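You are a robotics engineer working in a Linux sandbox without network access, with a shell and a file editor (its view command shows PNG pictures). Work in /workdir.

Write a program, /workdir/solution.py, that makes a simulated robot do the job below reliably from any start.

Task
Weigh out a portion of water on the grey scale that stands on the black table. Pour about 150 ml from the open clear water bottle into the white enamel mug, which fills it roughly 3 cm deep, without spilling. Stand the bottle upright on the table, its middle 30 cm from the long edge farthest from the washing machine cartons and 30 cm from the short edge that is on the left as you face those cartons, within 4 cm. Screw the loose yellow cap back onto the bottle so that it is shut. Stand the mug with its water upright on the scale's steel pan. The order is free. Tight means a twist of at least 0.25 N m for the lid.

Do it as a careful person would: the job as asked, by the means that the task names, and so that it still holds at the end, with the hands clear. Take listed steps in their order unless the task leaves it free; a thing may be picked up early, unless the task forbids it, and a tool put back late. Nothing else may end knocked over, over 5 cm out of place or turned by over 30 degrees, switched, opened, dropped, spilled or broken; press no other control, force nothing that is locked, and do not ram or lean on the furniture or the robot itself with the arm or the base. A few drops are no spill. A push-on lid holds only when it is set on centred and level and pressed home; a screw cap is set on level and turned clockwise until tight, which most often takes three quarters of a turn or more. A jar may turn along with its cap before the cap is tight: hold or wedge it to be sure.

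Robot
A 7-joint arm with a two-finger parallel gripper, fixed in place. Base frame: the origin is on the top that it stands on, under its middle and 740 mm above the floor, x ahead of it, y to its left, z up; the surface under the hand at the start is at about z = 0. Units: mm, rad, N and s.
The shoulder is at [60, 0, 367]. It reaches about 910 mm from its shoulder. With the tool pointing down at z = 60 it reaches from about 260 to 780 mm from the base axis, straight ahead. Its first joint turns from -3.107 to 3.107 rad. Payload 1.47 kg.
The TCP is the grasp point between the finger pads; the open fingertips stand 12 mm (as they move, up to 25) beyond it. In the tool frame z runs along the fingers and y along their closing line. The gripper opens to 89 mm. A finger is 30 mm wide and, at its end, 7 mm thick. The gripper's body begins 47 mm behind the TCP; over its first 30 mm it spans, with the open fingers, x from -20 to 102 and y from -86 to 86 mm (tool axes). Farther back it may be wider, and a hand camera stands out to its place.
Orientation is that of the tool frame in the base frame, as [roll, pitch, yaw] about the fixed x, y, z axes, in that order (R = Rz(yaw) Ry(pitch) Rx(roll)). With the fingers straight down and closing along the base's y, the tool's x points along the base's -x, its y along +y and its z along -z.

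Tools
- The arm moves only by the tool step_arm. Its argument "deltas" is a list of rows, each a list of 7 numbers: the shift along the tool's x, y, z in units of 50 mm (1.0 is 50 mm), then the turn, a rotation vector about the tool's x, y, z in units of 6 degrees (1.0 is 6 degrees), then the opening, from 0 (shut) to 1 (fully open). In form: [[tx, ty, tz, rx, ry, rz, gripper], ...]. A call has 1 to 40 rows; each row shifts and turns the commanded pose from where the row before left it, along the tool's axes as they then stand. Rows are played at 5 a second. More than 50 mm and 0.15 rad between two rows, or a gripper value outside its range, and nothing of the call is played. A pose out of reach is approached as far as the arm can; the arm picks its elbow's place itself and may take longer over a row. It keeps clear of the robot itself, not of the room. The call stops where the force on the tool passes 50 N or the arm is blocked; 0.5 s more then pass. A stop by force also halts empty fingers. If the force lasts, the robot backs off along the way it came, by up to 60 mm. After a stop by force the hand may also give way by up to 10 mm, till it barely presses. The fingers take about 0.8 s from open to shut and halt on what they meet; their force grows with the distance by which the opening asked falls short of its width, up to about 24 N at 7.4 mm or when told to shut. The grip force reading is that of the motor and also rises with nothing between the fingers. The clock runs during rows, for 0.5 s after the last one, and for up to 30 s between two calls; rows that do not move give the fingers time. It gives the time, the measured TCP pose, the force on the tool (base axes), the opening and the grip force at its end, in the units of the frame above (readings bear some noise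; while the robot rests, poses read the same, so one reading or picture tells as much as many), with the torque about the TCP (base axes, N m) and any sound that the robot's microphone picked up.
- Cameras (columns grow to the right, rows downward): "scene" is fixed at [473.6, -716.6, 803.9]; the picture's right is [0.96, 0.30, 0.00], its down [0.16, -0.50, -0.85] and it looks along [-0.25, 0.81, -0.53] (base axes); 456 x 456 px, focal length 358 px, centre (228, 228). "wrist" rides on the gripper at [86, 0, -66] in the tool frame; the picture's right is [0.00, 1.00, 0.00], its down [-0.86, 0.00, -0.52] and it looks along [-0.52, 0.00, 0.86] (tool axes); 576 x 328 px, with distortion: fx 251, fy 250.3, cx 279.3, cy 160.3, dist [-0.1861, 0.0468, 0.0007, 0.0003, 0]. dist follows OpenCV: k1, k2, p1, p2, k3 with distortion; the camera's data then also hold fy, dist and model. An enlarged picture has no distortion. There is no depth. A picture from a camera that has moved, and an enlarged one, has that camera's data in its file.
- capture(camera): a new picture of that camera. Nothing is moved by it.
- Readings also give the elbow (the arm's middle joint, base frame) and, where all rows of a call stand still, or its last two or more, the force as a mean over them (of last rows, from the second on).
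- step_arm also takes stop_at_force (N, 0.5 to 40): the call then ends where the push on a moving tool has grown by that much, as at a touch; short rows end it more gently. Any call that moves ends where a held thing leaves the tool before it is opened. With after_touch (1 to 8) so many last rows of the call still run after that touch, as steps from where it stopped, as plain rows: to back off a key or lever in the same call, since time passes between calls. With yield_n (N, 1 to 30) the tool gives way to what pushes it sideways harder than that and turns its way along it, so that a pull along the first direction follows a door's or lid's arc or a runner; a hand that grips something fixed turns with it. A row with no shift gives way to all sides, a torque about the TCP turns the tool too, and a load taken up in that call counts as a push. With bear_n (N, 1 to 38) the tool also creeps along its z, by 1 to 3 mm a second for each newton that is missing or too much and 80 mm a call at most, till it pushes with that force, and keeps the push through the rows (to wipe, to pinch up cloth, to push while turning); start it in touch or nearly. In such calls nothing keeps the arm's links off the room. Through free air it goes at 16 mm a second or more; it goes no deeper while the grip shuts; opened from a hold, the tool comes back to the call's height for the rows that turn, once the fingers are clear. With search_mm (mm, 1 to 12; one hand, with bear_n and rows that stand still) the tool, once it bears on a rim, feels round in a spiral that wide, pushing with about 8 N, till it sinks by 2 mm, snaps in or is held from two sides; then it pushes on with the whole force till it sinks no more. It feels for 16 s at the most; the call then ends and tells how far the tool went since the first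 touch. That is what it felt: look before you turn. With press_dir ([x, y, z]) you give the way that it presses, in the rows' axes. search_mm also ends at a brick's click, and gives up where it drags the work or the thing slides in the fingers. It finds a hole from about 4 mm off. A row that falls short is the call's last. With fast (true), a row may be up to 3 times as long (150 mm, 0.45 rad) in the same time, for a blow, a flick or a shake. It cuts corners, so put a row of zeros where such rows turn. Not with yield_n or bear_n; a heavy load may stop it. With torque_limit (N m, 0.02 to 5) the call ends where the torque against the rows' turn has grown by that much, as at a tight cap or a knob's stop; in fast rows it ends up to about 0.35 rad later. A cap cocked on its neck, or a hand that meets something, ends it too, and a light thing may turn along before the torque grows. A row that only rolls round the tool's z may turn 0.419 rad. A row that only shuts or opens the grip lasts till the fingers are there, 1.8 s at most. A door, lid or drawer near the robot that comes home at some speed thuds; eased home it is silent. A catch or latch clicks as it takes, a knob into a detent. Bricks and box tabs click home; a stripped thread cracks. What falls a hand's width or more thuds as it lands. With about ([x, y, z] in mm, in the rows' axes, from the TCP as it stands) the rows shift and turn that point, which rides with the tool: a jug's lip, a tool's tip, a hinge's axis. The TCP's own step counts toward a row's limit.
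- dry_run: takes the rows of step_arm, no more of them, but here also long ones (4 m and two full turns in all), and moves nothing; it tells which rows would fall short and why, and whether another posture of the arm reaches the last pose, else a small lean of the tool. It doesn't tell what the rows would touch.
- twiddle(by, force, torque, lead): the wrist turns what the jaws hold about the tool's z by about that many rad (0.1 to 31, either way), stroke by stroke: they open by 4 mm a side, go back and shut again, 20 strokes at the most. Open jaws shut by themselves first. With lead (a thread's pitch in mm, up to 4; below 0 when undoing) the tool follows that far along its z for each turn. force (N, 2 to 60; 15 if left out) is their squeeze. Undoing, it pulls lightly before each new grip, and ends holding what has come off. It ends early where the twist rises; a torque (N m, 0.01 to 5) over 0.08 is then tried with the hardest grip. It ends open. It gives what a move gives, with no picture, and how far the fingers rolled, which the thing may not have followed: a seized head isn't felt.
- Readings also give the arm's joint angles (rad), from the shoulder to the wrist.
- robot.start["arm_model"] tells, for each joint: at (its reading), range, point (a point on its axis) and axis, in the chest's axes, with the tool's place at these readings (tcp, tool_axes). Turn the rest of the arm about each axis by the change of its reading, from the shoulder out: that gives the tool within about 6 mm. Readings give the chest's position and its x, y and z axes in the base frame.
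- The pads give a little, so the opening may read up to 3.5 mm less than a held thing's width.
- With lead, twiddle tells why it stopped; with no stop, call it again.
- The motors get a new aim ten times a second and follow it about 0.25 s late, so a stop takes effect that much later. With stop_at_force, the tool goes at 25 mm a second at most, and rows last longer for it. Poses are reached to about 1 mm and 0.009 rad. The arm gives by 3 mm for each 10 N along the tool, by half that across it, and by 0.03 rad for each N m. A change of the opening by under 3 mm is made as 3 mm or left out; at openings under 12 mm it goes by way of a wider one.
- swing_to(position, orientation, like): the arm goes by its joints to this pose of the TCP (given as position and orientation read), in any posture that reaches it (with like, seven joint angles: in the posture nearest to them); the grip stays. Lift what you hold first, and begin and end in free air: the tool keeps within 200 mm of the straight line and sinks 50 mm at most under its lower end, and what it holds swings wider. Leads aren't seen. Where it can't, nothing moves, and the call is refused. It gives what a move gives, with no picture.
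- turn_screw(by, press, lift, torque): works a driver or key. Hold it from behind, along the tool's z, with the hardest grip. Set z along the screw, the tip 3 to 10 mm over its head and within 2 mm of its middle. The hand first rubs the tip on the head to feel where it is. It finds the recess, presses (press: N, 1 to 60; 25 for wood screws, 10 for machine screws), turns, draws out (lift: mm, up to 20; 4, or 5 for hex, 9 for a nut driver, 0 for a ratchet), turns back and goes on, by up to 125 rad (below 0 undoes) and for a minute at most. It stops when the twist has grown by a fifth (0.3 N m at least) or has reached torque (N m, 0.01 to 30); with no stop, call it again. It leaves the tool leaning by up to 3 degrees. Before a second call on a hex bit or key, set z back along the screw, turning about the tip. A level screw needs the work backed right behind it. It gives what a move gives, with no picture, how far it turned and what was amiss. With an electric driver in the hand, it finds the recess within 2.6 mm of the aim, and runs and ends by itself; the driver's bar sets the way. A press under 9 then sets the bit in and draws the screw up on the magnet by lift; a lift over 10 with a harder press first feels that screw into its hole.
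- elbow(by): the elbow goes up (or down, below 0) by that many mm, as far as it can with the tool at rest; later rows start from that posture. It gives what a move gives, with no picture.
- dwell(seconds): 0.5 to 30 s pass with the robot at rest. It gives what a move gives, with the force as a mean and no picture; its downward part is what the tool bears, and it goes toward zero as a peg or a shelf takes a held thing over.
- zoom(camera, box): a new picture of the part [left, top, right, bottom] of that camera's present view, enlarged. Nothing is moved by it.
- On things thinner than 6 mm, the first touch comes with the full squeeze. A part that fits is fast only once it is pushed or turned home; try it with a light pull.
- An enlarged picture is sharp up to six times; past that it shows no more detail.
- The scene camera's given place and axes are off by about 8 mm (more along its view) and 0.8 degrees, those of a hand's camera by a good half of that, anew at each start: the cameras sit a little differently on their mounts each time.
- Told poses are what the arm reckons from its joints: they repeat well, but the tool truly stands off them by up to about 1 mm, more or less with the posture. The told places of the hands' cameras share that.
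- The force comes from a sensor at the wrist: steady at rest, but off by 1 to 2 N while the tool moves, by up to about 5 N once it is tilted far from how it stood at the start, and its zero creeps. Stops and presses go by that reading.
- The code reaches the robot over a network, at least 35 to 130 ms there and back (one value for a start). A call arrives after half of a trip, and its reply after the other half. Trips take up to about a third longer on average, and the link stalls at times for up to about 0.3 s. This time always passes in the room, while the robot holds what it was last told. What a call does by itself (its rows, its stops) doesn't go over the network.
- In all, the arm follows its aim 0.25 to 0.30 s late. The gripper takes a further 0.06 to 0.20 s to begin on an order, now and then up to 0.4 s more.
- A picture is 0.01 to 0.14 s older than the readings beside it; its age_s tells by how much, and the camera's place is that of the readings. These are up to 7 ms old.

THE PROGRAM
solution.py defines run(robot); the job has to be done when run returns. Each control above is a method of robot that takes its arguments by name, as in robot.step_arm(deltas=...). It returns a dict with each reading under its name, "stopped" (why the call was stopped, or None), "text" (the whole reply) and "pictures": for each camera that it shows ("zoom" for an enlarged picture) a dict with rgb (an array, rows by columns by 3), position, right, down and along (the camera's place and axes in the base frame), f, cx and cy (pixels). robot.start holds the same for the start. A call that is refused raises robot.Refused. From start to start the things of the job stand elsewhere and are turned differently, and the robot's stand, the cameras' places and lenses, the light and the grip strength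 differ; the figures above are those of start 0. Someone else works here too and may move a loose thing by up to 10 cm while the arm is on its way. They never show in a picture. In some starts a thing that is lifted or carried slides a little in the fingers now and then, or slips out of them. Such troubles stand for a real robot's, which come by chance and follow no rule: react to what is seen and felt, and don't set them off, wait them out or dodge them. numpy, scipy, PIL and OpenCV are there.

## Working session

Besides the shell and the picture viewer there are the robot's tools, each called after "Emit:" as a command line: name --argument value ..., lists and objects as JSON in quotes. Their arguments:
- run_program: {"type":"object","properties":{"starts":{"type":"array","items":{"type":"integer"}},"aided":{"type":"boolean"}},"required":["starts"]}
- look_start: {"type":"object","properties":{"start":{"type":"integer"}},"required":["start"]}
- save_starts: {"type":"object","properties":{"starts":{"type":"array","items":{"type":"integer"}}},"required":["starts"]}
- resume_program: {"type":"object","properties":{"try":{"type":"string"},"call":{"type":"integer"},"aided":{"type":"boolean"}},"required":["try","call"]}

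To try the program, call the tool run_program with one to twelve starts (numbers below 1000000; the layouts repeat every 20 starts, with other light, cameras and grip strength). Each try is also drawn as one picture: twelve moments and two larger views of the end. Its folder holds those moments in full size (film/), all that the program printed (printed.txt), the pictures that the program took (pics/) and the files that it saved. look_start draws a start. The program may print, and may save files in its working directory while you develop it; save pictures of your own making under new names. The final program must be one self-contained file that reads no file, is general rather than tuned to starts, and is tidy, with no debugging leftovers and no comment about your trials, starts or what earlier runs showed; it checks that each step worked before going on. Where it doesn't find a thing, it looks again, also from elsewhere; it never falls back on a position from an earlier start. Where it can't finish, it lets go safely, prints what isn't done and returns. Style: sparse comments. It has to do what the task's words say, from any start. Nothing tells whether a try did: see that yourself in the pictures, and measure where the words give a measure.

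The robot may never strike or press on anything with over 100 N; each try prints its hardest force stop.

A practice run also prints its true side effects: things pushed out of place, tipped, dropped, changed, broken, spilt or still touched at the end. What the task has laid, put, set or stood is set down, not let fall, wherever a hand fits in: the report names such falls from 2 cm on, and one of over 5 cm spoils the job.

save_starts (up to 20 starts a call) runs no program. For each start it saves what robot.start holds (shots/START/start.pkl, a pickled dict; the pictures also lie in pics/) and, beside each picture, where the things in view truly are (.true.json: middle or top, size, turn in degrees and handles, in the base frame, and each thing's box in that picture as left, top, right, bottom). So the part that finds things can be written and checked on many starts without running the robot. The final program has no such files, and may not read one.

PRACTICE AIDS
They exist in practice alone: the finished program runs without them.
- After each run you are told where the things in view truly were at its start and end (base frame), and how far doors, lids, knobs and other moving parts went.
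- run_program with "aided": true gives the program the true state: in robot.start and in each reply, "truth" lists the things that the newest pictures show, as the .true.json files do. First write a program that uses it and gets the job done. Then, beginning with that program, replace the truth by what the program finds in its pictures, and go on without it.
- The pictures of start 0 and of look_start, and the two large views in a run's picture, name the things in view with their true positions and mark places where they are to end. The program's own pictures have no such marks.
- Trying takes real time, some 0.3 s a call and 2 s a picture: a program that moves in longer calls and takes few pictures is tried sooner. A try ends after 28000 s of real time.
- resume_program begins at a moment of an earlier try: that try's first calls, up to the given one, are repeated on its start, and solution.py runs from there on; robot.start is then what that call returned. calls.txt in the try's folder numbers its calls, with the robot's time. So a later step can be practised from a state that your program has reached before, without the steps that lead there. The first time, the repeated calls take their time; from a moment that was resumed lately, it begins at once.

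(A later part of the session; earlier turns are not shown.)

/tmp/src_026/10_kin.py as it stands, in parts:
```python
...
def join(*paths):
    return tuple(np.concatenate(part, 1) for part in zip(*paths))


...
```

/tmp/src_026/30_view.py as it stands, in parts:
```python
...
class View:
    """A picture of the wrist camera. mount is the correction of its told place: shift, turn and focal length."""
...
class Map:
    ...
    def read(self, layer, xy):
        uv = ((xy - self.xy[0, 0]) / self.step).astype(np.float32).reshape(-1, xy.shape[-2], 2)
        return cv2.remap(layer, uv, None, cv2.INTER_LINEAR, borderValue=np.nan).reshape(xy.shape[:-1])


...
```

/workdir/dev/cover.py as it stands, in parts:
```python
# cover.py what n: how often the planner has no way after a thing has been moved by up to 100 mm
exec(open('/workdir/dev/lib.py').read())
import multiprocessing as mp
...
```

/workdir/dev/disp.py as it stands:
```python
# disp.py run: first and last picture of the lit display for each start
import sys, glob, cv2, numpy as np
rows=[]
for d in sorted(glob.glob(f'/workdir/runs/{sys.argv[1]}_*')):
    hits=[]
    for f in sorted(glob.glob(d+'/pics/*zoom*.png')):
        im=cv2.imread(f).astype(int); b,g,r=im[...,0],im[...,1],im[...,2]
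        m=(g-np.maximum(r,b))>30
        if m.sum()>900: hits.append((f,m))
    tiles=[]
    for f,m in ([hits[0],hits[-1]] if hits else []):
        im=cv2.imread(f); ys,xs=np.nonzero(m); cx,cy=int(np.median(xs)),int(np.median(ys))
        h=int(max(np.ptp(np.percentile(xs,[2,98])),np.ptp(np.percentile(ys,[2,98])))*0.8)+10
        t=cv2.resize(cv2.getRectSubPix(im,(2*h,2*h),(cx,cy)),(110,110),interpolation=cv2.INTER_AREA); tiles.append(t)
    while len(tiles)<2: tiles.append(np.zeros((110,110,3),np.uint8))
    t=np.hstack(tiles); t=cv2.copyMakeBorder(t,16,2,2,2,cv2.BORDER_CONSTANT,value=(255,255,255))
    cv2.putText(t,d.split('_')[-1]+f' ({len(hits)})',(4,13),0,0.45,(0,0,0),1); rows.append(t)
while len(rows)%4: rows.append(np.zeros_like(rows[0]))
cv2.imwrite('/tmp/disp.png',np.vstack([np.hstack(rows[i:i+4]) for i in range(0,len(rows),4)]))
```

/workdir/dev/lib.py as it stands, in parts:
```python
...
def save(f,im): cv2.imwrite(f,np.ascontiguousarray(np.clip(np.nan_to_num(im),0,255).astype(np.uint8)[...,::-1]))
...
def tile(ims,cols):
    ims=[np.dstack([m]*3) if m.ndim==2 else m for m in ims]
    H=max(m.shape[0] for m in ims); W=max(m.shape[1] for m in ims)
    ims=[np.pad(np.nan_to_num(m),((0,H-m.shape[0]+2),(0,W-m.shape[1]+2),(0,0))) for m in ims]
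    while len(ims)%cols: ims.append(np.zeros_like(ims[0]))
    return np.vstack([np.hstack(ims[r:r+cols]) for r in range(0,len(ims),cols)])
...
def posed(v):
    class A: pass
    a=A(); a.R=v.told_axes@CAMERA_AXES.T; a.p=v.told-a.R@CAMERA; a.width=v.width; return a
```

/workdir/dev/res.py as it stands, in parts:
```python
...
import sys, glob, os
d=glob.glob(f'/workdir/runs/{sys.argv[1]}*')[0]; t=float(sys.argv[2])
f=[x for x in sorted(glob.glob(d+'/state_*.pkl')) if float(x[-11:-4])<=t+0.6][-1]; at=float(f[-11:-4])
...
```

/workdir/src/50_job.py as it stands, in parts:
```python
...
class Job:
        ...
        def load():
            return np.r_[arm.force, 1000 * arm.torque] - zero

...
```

```bash
cd /workdir && cat > dev/trace.py <<'EOF'
# trace.py run: hand pose at each wrist picture
exec(open('/workdir/dev/lib.py').read())
d=glob.glob(f'/workdir/runs/{sys.argv[1]}*')[0]; lo=int(sys.argv[2]); hi=int(sys.argv[3]); out=[]
for f in sorted(glob.glob(d+'/pics/*_wrist.json')):
    n=int(f.split('/')[-1].split('_')[0])
    if lo<=n<=hi:
        c=json.load(open(f)); c['rgb']=np.zeros((2,2,3)); a=posed(View(c,np.zeros(7)))
        out.append(f'{n}:{a.p.round().astype(int).tolist()}'.replace(' ',''))
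print(' '.join(out))
EOF
python dev/trace.py 057_start131 130 470; python dev/disp.py 057
```

```text
137:[200,344,285] 147:[201,441,434] 158:[548,50,265] 161:[547,50,227] 164:[547,50,197] 166:[547,50,167] 168:[547,50,139] 170:[547,50,114] 177:[529,81,251] 179:[244,262,251] 181:[324,261,251] 185:[244,262,251] 230:[246,262,251] 232:[166,261,331] 236:[246,262,251] 238:[326,261,251] 241:[246,262,251] 273:[246,262,251] 276:[165,262,330] 279:[245,262,251] 281:[496,394,250] 289:[521,370,265] 296:[440,121,265] 299:[439,120,117] 302:[440,119,76] 305:[439,119,46] 325:[392,39,265] 330:[501,14,345] 338:[316,120,344] 344:[15,427,610] 348:[121,345,610] 351:[249,386,609] 354:[294,260,609] 357:[425,227,609] 360:[397,96,610] 363:[490,0,610] 366:[397,-97,609] 370:[425,-227,610] 374:[295,-260,609] 377:[248,-386,609] 381:[121,-344,610] 385:[16,-428,610] 391:[704,-34,265] 398:[724,121,345] 405:[75,430,610] 408:[168,333,610] 411:[300,357,609] 414:[328,225,609] 417:[453,175,610] 421:[406,49,609] 424:[485,-60,609] 427:[379,-142,609] 430:[389,-276,610] 433:[255,-290,609] 436:[193,-408,609] 440:[74,-349,610] 444:[-43,-417,609] 450:[-329,-163,265] 458:[-376,-81,344] 466:[688,14,264]
```

View /tmp/disp.png

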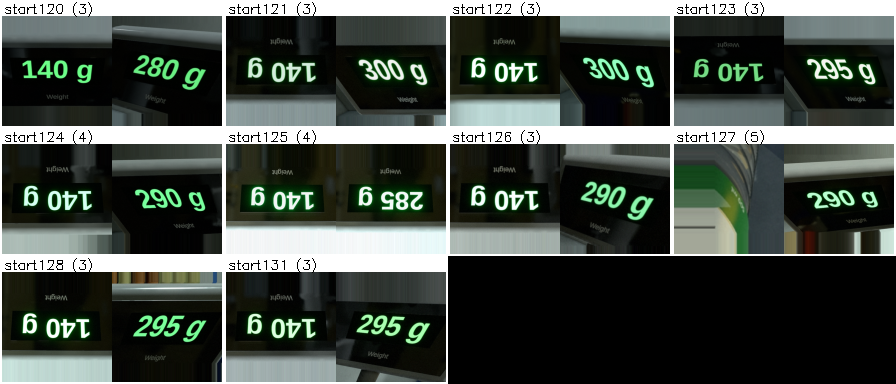

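```bash
cd /workdir && awk '$1>=258 && $1<=300' runs/057_start131/calls.txt | awk '{printf "%s:%s:%s ", $1,$2,substr($4,1,5)}'; echo; python - <<'EOF'
exec(open('/workdir/dev/lib.py').read())
d='/workdir/runs/057_start131/pics/'
fs=sorted(glob.glob(d+'*.png')); print([f.split('/')[-1][:6] for f in fs if 298<int(f.split('/')[-1].split('_')[0])<340])
ims=[cv2.imread(glob.glob(d+f'{n}_*.png')[0])[...,::-1] for n in (302,305,325,330,338,363)]
save('/tmp/m.png',tile([cv2.resize(m,(432,246),interpolation=cv2.INTER_AREA) for m in ims],3))
EOF
```

```text
258:376.2:swing 259:377.8:swing 260:378.8:dwell 261:378.9:captu 262:379.0:zoom 263:382.0:step_ 264:382.1:captu 265:382.2:zoom 266:385.0:step_ 267:385.1:captu 268:387.4:step_ 269:387.5:captu 270:389.1:step_ 271:390.1:dwell 272:390.9:step_ 273:391.9:dwell 274:392.6:step_ 275:393.7:dwell 276:394.4:step_ 277:396.1:step_ 278:397.2:dwell 279:398.7:step_ 280:401.5:step_ 281:403.1:swing 282:404.2:dwell 283:405.2:dwell 284:406.6:step_ 285:407.9:swing 286:409.2:swing 287:410.2:dwell 288:410.3:captu 289:410.5:zoom 290:411.8:swing 291:413.1:swing 292:414.1:dwell 293:414.2:captu 294:414.4:zoom 295:414.4:zoom 296:416.8:swing 297:418.3:swing 298:419.9:swing 299:421.4:swing 300:422.5:dwell 
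['299_wr', '300_zo', '302_wr', '305_wr', '325_wr', '326_zo', '330_wr', '331_zo', '332_zo', '338_wr', '339_zo']
```

View /tmp/m.png

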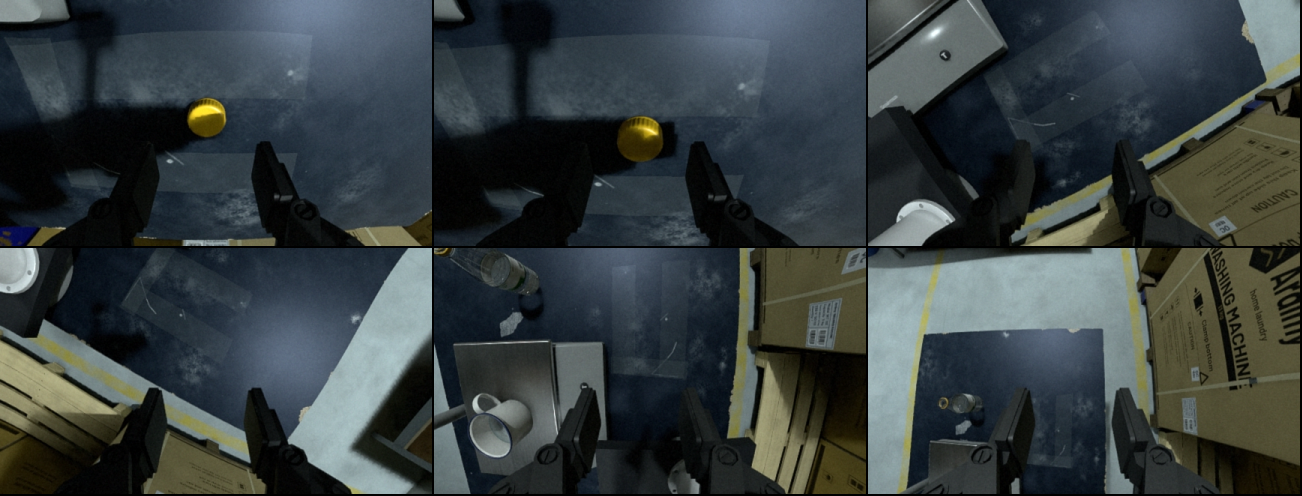

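```bash
cd /workdir && for s in 125 126 128; do echo "== $s"; python dev/trace.py 057_start$s 115 900; done
```

```text
== 125
116:[549,-145,265] 120:[550,-146,149] 123:[550,-147,114] 125:[550,-147,82] 140:[231,-354,285] 145:[207,-431,434] 153:[407,33,265] 156:[408,32,227] 158:[408,32,197] 161:[408,33,167] 163:[408,33,139] 165:[408,32,115] 172:[383,58,252] 174:[241,-261,252] 178:[161,-221,260] 181:[242,-261,260] 226:[241,-261,260] 227:[241,-261,260] 230:[4,-210,260] 238:[-14,-239,264] 245:[205,-432,434] 253:[-15,-239,265] 256:[-16,-239,228] 258:[-16,-238,197] 260:[-15,-238,168] 262:[-15,-238,140] 264:[-16,-238,115] 271:[2,-207,253] 273:[197,-268,252] 276:[117,-267,263] 279:[197,-267,263] 296:[197,-267,263] 297:[197,-267,263] 299:[3,-209,263] 306:[-15,-239,264] 316:[205,-431,434] 324:[-16,-239,264] 328:[-14,-240,227] 330:[-15,-240,197] 332:[-14,-240,167] 334:[-14,-239,139] 336:[-14,-240,114] 342:[3,-209,252] 344:[198,-270,252] 348:[117,-269,262] 351:[198,-269,262] 383:[197,-270,262] 384:[197,-270,262] 386:[4,-209,262] 393:[-14,-240,265] 401:[205,-431,433] 409:[240,-55,265] 412:[240,-55,116] 415:[240,-55,76] 417:[240,-55,45] 439:[4,-209,290] 442:[5,-208,270] 445:[5,-208,254] 532:[5,-207,250] 580:[6,-212,252] 611:[-41,-185,265] 618:[215,-375,264]
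== 126
115:[495,182,82] 130:[233,395,285] 140:[251,486,434] 151:[621,243,265] 154:[620,243,227] 157:[621,242,198] 159:[620,243,167] 161:[620,243,139] 163:[620,242,115] 170:[611,277,251] 174:[248,300,251] 176:[288,260,251] 179:[248,300,250] 224:[250,297,258] 226:[330,337,338] 229:[250,297,259] 231:[289,257,259] 234:[250,297,258] 261:[249,297,258] 263:[330,336,338] 266:[249,296,258] 269:[550,347,262] 277:[567,316,264] 283:[491,70,265] 286:[491,71,116] 290:[491,70,76] 292:[491,70,47] 310:[538,-13,265] 315:[429,-37,345] 322:[367,69,345] 330:[15,427,610] 333:[120,345,610] 336:[248,386,610] 339:[294,260,610] 342:[425,228,610] 345:[396,97,610] 348:[489,1,610] 351:[396,-97,610] 355:[424,-228,610] 358:[294,-260,610] 361:[248,-386,610] 365:[122,-344,610] 369:[15,-427,610] 376:[479,291,265] 380:[501,376,265] 384:[225,440,266] 391:[561,244,265] 395:[562,243,116] 398:[561,244,77] 400:[561,244,46] 415:[549,350,290] 419:[549,350,268] 422:[549,350,253] 432:[547,351,248] 484:[504,377,265] 489:[181,426,264]
== 128
118:[462,334,265] 121:[461,335,149] 124:[461,335,113] 127:[461,335,81] 141:[232,419,285] 150:[153,451,434] 159:[419,724,265] 162:[420,723,227] 164:[419,723,197] 166:[419,724,167] 169:[419,724,140] 171:[419,724,114] 178:[410,758,252] 181:[209,320,252] 183:[289,280,291] 187:[209,321,252] 233:[210,319,257] 235:[250,280,337] 238:[209,319,257] 241:[250,280,257] 244:[209,319,257] 275:[209,318,257] 277:[250,278,338] 281:[210,318,257] 283:[504,401,257] 291:[528,376,266] 298:[429,689,265] 301:[430,688,120] 304:[430,688,79] 306:[430,687,50] 324:[477,608,265] 332:[322,628,345] 340:[322,628,345] 348:[14,428,610] 352:[120,344,610] 355:[248,386,610] 358:[294,260,610] 361:[424,227,610] 364:[396,96,610] 367:[490,0,610] 370:[396,-96,610] 373:[424,-228,610] 376:[293,-260,610] 380:[248,-386,610] 384:[121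,-344,610] 388:[15,-427,610] 394:[452,448,265] 399:[476,356,345] 403:[211,416,265] 409:[453,547,265] 412:[452,546,116] 415:[453,547,76] 417:[452,547,46] 432:[502,401,290] 435:[502,401,269] 438:[502,401,252] 464:[502,401,249] 515:[503,400,252] 547:[504,395,277] 551:[505,392,249] 553:[504,392,221] 572:[108,724,345] 577:[210,389,345]
```

```bash
cd /workdir && md5sum solution.py dev/final_v2.py && wc -l solution.py && python3 -c "import ast;ast.parse(open('solution.py').read());print('ok')" && grep -nE "open\(|pickle|truth|np\.load|imread|imwrite|\.save\(" solution.py; ls
```

```text
1573d1d902961d4d50bde1184decf81d  solution.py
1573d1d902961d4d50bde1184decf81d  dev/final_v2.py
2067 solution.py
ok
build.sh
dev
pics
runs
shots
solution.py
src
start0
```

```bash
cd /workdir && ls runs | tail -12; for d in runs/057*; do echo "== $d"; ls $d | head -20; cat $d/printed.txt 2>/dev/null | tail -5; done | head -150; cat dev/trace.py
```

```text
056_start5
056_start7
057_start120
057_start121
057_start122
057_start123
057_start124
057_start125
057_start126
057_start127
057_start128
057_start131
== runs/057_start120
calls.txt
film
film.png
pics
printed.txt
solution.py
== runs/057_start121
calls.txt
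film
film.png
pics
printed.txt
solution.py
== runs/057_start122
calls.txt
film
film.png
pics
printed.txt
solution.py
== runs/057_start123
calls.txt
film
film.png
pics
printed.txt
solution.py
== runs/057_start124
calls.txt
film
film.png
pics
printed.txt
solution.py
== runs/057_start125
calls.txt
film
film.png
pics
printed.txt
solution.py
== runs/057_start126
calls.txt
film
film.png
pics
printed.txt
solution.py
== runs/057_start127
calls.txt
film
film.png
pics
printed.txt
solution.py
== runs/057_start128
calls.txt
film
film.png
pics
printed.txt
solution.py
== runs/057_start131
calls.txt
film
film.png
pics
printed.txt
solution.py
Not done: setting the cap on; screwing the cap on; tightening the cap - because the cap was not found
# trace.py run: hand pose at each wrist picture
exec(open('/workdir/dev/lib.py').read())
d=glob.glob(f'/workdir/runs/{sys.argv[1]}*')[0]; lo=int(sys.argv[2]); hi=int(sys.argv[3]); out=[]
for f in sorted(glob.glob(d+'/pics/*_wrist.json')):
    n=int(f.split('/')[-1].split('_')[0])
    if lo<=n<=hi:
        c=json.load(open(f)); c['rgb']=np.zeros((2,2,3)); a=posed(View(c,np.zeros(7)))
        out.append(f'{n}:{a.p.round().astype(int).tolist()}'.replace(' ',''))
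print(' '.join(out))
```

```bash
cd /workdir && for s in 120 121 122 123 124 127; do echo "== $s"; tail -1 runs/057_start$s/calls.txt; python3 dev/trace.py 057_start$s 0 999 | fold -w 220; done 2>&1 | cut -c1-240 | head -90
```

```text
== 120
357 474.9 s zoom
0:[364,144,381] 7:[15,427,610] 11:[121,345,610] 14:[249,386,609] 18:[294,260,610] 21:[425,227,610] 25:[397,96,610] 28:[490,0,610] 32:[396,-97,610] 35:[424,-228,609] 39:[295,-261,610] 42:[248,-386,609] 47:[121,-344,610] 5
3:[14,-427,610] 61:[390,121,265] 67:[436,38,264] 74:[485,337,265] 82:[566,168,264] 88:[484,74,265] 92:[402,167,265] 98:[569,194,264] 106:[-117,335,345] 114:[362,-7,265] 120:[350,26,264] 123:[349,25,150] 127:[349,25,114] 
129:[350,26,82] 143:[224,356,285] 151:[251,421,384] 158:[582,218,265] 161:[582,215,227] 163:[582,214,197] 165:[581,215,167] 168:[581,215,139] 170:[581,215,114] 177:[573,249,251] 180:[246,255,253] 182:[286,216,253] 185:[2
47,255,252] 232:[248,256,261] 235:[288,256,352] 239:[248,257,272] 241:[287,217,271] 244:[248,257,272] 268:[248,256,273] 270:[288,255,353] 273:[248,256,272] 276:[547,393,270] 283:[564,362,265] 290:[489,120,265] 293:[489,1
19,116] 296:[489,120,76] 298:[490,120,47] 308:[543,397,290] 311:[542,399,269] 314:[542,399,253] 341:[542,398,249] 392:[543,346,344] 396:[263,358,265]
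== 121
357 501.2 s zoom
0:[418,57,432] 7:[15,428,610] 11:[121,344,610] 14:[249,386,610] 18:[294,261,610] 21:[425,228,609] 25:[396,96,610] 28:[490,0,609] 32:[397,-96,610] 37:[424,-229,610] 40:[295,-259,610] 44:[249,-386,609] 49:[121,-344,610] 55
:[16,-428,610] 63:[442,22,265] 67:[398,204,265] 73:[400,124,264] 78:[492,42,265] 84:[468,162,264] 88:[258,231,265] 94:[608,148,264] 100:[288,37,265] 109:[318,78,264] 112:[318,78,150] 115:[318,77,114] 118:[319,77,82] 132:
[241,423,285] 137:[201,483,434] 145:[640,118,265] 148:[641,117,227] 151:[642,118,197] 153:[642,118,167] 155:[642,118,139] 157:[642,118,115] 164:[659,148,252] 167:[316,491,251] 169:[396,451,291] 172:[316,491,251] 221:[317
,490,251] 223:[357,410,331] 226:[318,490,251] 229:[397,451,291] 232:[317,490,251] 271:[317,490,251] 273:[357,411,331] 276:[317,490,250] 278:[499,400,250] 287:[508,365,264] 295:[441,120,265] 298:[440,120,116] 301:[440,120
,76] 303:[440,120,46] 319:[499,404,290] 322:[499,404,269] 325:[498,403,253] 341:[497,404,249] 391:[475,450,345] 397:[182,442,265]
== 122
420 580.7 s zoom
0:[456,-80,350] 7:[15,-427,610] 12:[120,-345,610] 17:[249,-386,611] 20:[294,-260,609] 24:[424,-228,609] 27:[396,-97,610] 31:[489,0,609] 34:[396,96,610] 38:[424,227,609] 41:[294,260,609] 45:[248,386,610] 48:[121,345,609] 
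52:[15,427,610] 57:[420,-110,265] 62:[346,-247,265] 69:[381,-199,265] 73:[474,-117,264] 80:[450,-239,265] 85:[318,-387,265] 89:[423,-92,264] 95:[432,-411,265] 101:[463,-358,265] 105:[464,-358,150] 108:[464,-358,114] 110:
[464,-358,82] 125:[221,-408,284] 131:[156,-449,434] 141:[430,-19,264] 145:[430,-16,228] 147:[429,-17,198] 149:[428,-17,168] 151:[429,-17,140] 154:[429,-17,115] 160:[404,-41,253] 164:[129,-344,254] 166:[129,-225,334] 169:
[129,-344,254] 226:[128,-344,260] 228:[168,-304,339] 231:[129,-343,260] 233:[128,-304,260] 236:[128,-344,260] 266:[128,-344,260] 268:[169,-304,340] 271:[128,-344,260] 273:[354,-101,259] 281:[378,-76,264] 289:[429,-210,26
5] 292:[429,-210,116] 296:[429,-210,76] 298:[429,-210,46] 314:[354,-101,291] 317:[353,-101,269] 320:[354,-101,252] 336:[354,-100,252] 387:[354,-100,252] 420:[355,-106,277] 428:[401,-73,265] 433:[360,-98,276] 436:[360,-98
,249] 439:[360,-98,222] 456:[221,-140,265] 462:[237,-457,265]
== 123
345 471.5 s zoom
0:[452,-100,344] 7:[15,-427,610] 12:[120,-345,610] 17:[248,-387,609] 20:[294,-260,610] 24:[424,-228,609] 30:[396,-96,610] 33:[490,0,610] 37:[396,97,609] 40:[424,228,610] 44:[294,260,610] 47:[248,386,610] 51:[121,344,610]
 54:[15,428,610] 59:[397,70,266] 64:[494,-23,265] 70:[575,119,265] 76:[494,25,265] 80:[413,118,265] 90:[495,289,265] 96:[634,37,345] 101:[298,134,265] 107:[328,38,264] 110:[328,38,149] 114:[329,38,114] 116:[328,38,82] 13
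0:[294,425,285] 136:[253,506,453] 144:[613,-47,265] 147:[612,-46,227] 149:[612,-45,197] 151:[613,-46,167] 154:[612,-46,140] 156:[612,-46,115] 163:[629,-15,251] 165:[368,494,253] 167:[448,454,293] 171:[368,494,254] 223:[3
69,493,254] 225:[408,413,333] 228:[369,493,253] 231:[448,453,293] 234:[368,494,254] 259:[368,493,253] 261:[408,413,333] 264:[368,493,253] 267:[550,347,253] 274:[549,312,264] 282:[491,69,265] 285:[491,70,116] 288:[491,70,
76] 290:[491,70,46] 302:[550,348,290] 305:[550,348,269] 308:[550,348,253] 324:[550,348,249] 379:[501,374,265] 383:[233,445,265]
== 124
350 487.2 s zoom
0:[315,-187,450] 9:[15,-427,610] 14:[121,-345,610] 19:[249,-386,610] 22:[295,-260,609] 26:[424,-228,609] 32:[396,-97,610] 35:[489,0,610] 39:[397,97,610] 42:[424,228,610] 46:[294,260,609] 49:[249,386,609] 53:[120,345,610]
 56:[15,427,610] 61:[399,41,266] 66:[363,170,265] 72:[526,170,265] 77:[444,28,265] 82:[405,145,265] 88:[445,340,265] 92:[578,9,345] 97:[380,33,265] 106:[351,17,265] 109:[350,16,149] 112:[350,17,114] 115:[351,17,82] 130:[
187,419,285] 139:[203,511,434] 146:[519,-62,264] 149:[519,-61,228] 151:[519,-61,198] 153:[519,-60,167] 156:[519,-60,140] 158:[519,-60,115] 165:[543,-36,253] 168:[327,469,252] 171:[488,428,412] 174:[327,469,253] 226:[331,
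469,264] 228:[372,468,343] 231:[331,469,264] 234:[371,388,264] 237:[332,469,264] 262:[331,469,264] 265:[331,508,310] 269:[329,428,350] 272:[331,469,269] 275:[504,398,268] 282:[494,366,265] 290:[442,120,265] 293:[441,120,
116] 296:[442,119,76] 298:[442,119,45] 313:[505,404,290] 316:[505,404,270] 319:[505,404,253] 332:[504,405,249] 385:[483,405,265] 389:[172,444,264]
== 127
411 576.7 s zoom
0:[456,-135,438] 8:[15,-428,610] 13:[121,-345,609] 18:[247,-387,609] 21:[293,-261,610] 25:[424,-228,610] 28:[396,-97,609] 32:[490,0,610] 35:[396,96,610] 39:[424,227,610] 42:[294,260,610] 46:[248,386,610] 49:[121,344,610]
 53:[15,427,610] 58:[361,152,265] 63:[456,62,265] 69:[457,373,265] 77:[504,239,265] 86:[565,-32,265] 92:[375,204,265] 99:[513,102,264] 105:[554,226,265] 112:[571,322,264] 116:[572,322,150] 119:[573,322,114] 121:[573,321,
82] 136:[449,-131,285] 141:[432,-203,433] 150:[537,185,264] 153:[538,185,228] 156:[537,184,197] 158:[537,184,168] 160:[537,184,140] 162:[537,184,115] 169:[538,149,253] 171:[357,-92,253] 175:[397,-12,261] 178:[357,-92,261
] 234:[355,-92,262] 237:[356,-92,353] 241:[356,-92,272] 243:[356,-11,272] 246:[356,-92,273] 248:[355,-92,280] 250:[347,213,279] 259:[357,247,264] 265:[345,241,264] 268:[345,242,227] 270:[345,242,198] 272:[345,241,167] 27
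4:[345,241,140] 276:[346,241,115] 283:[345,206,253] 285:[340,-134,253] 287:[340,-54,253] 290:[340,-134,253] 308:[340,-134,253] 311:[379,-95,377] 314:[340,-134,257] 316:[347,163,257] 324:[356,197,265] 333:[453,156,264] 33
6:[454,156,116] 340:[453,155,76] 342:[453,156,46] 351:[348,162,290] 354:[347,162,269] 357:[347,162,253] 370:[346,162,251] 422:[354,160,276] 425:[354,158,249] 427:[354,158,222] 447:[240,50,344] 453:[492,-142,264]
```

View /workdir/runs/057_start122/film.png

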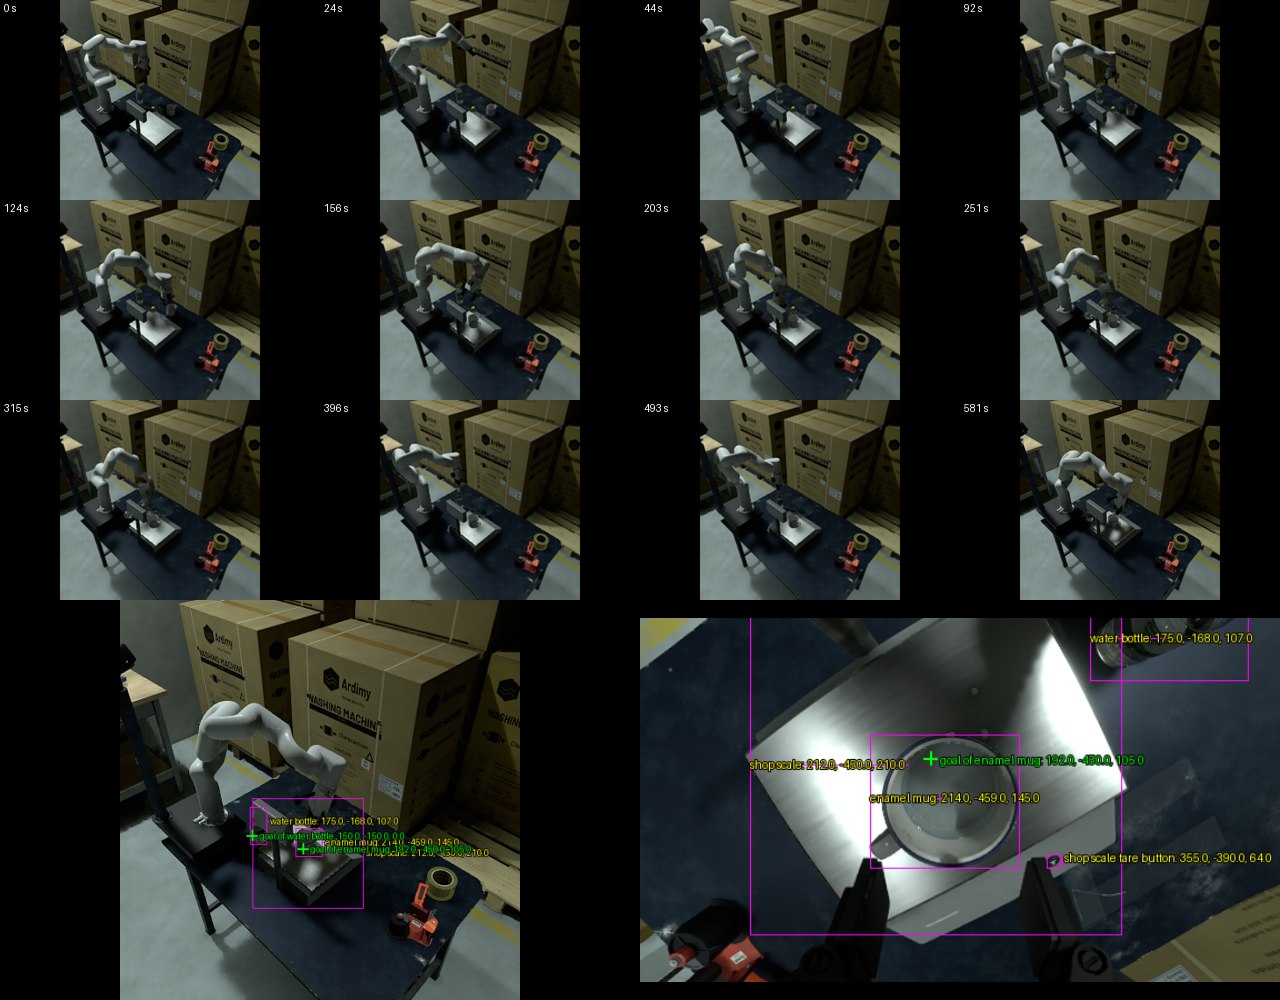

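View /workdir/runs/057_start127/film.png

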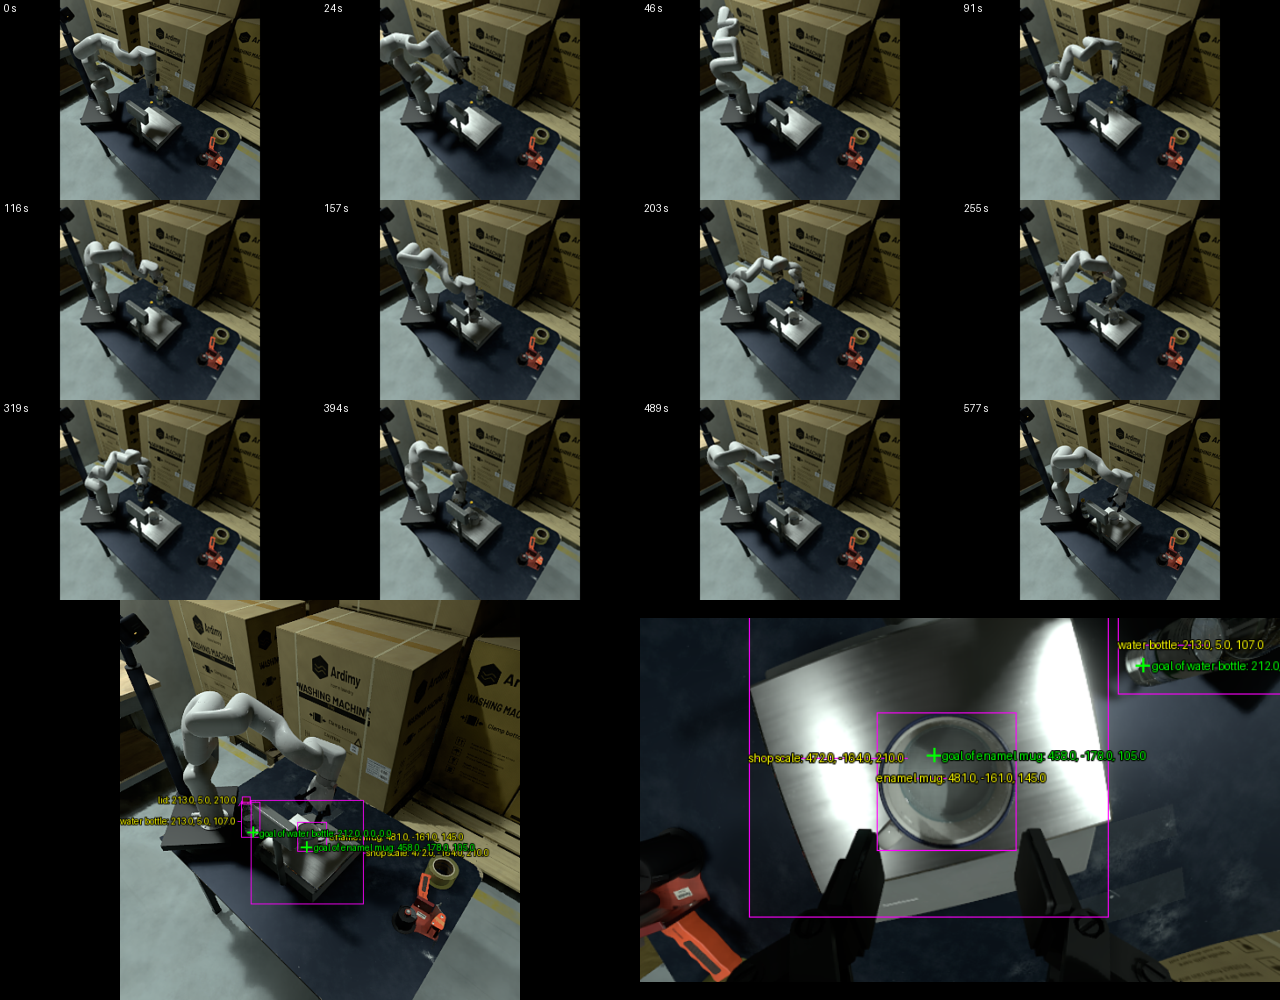

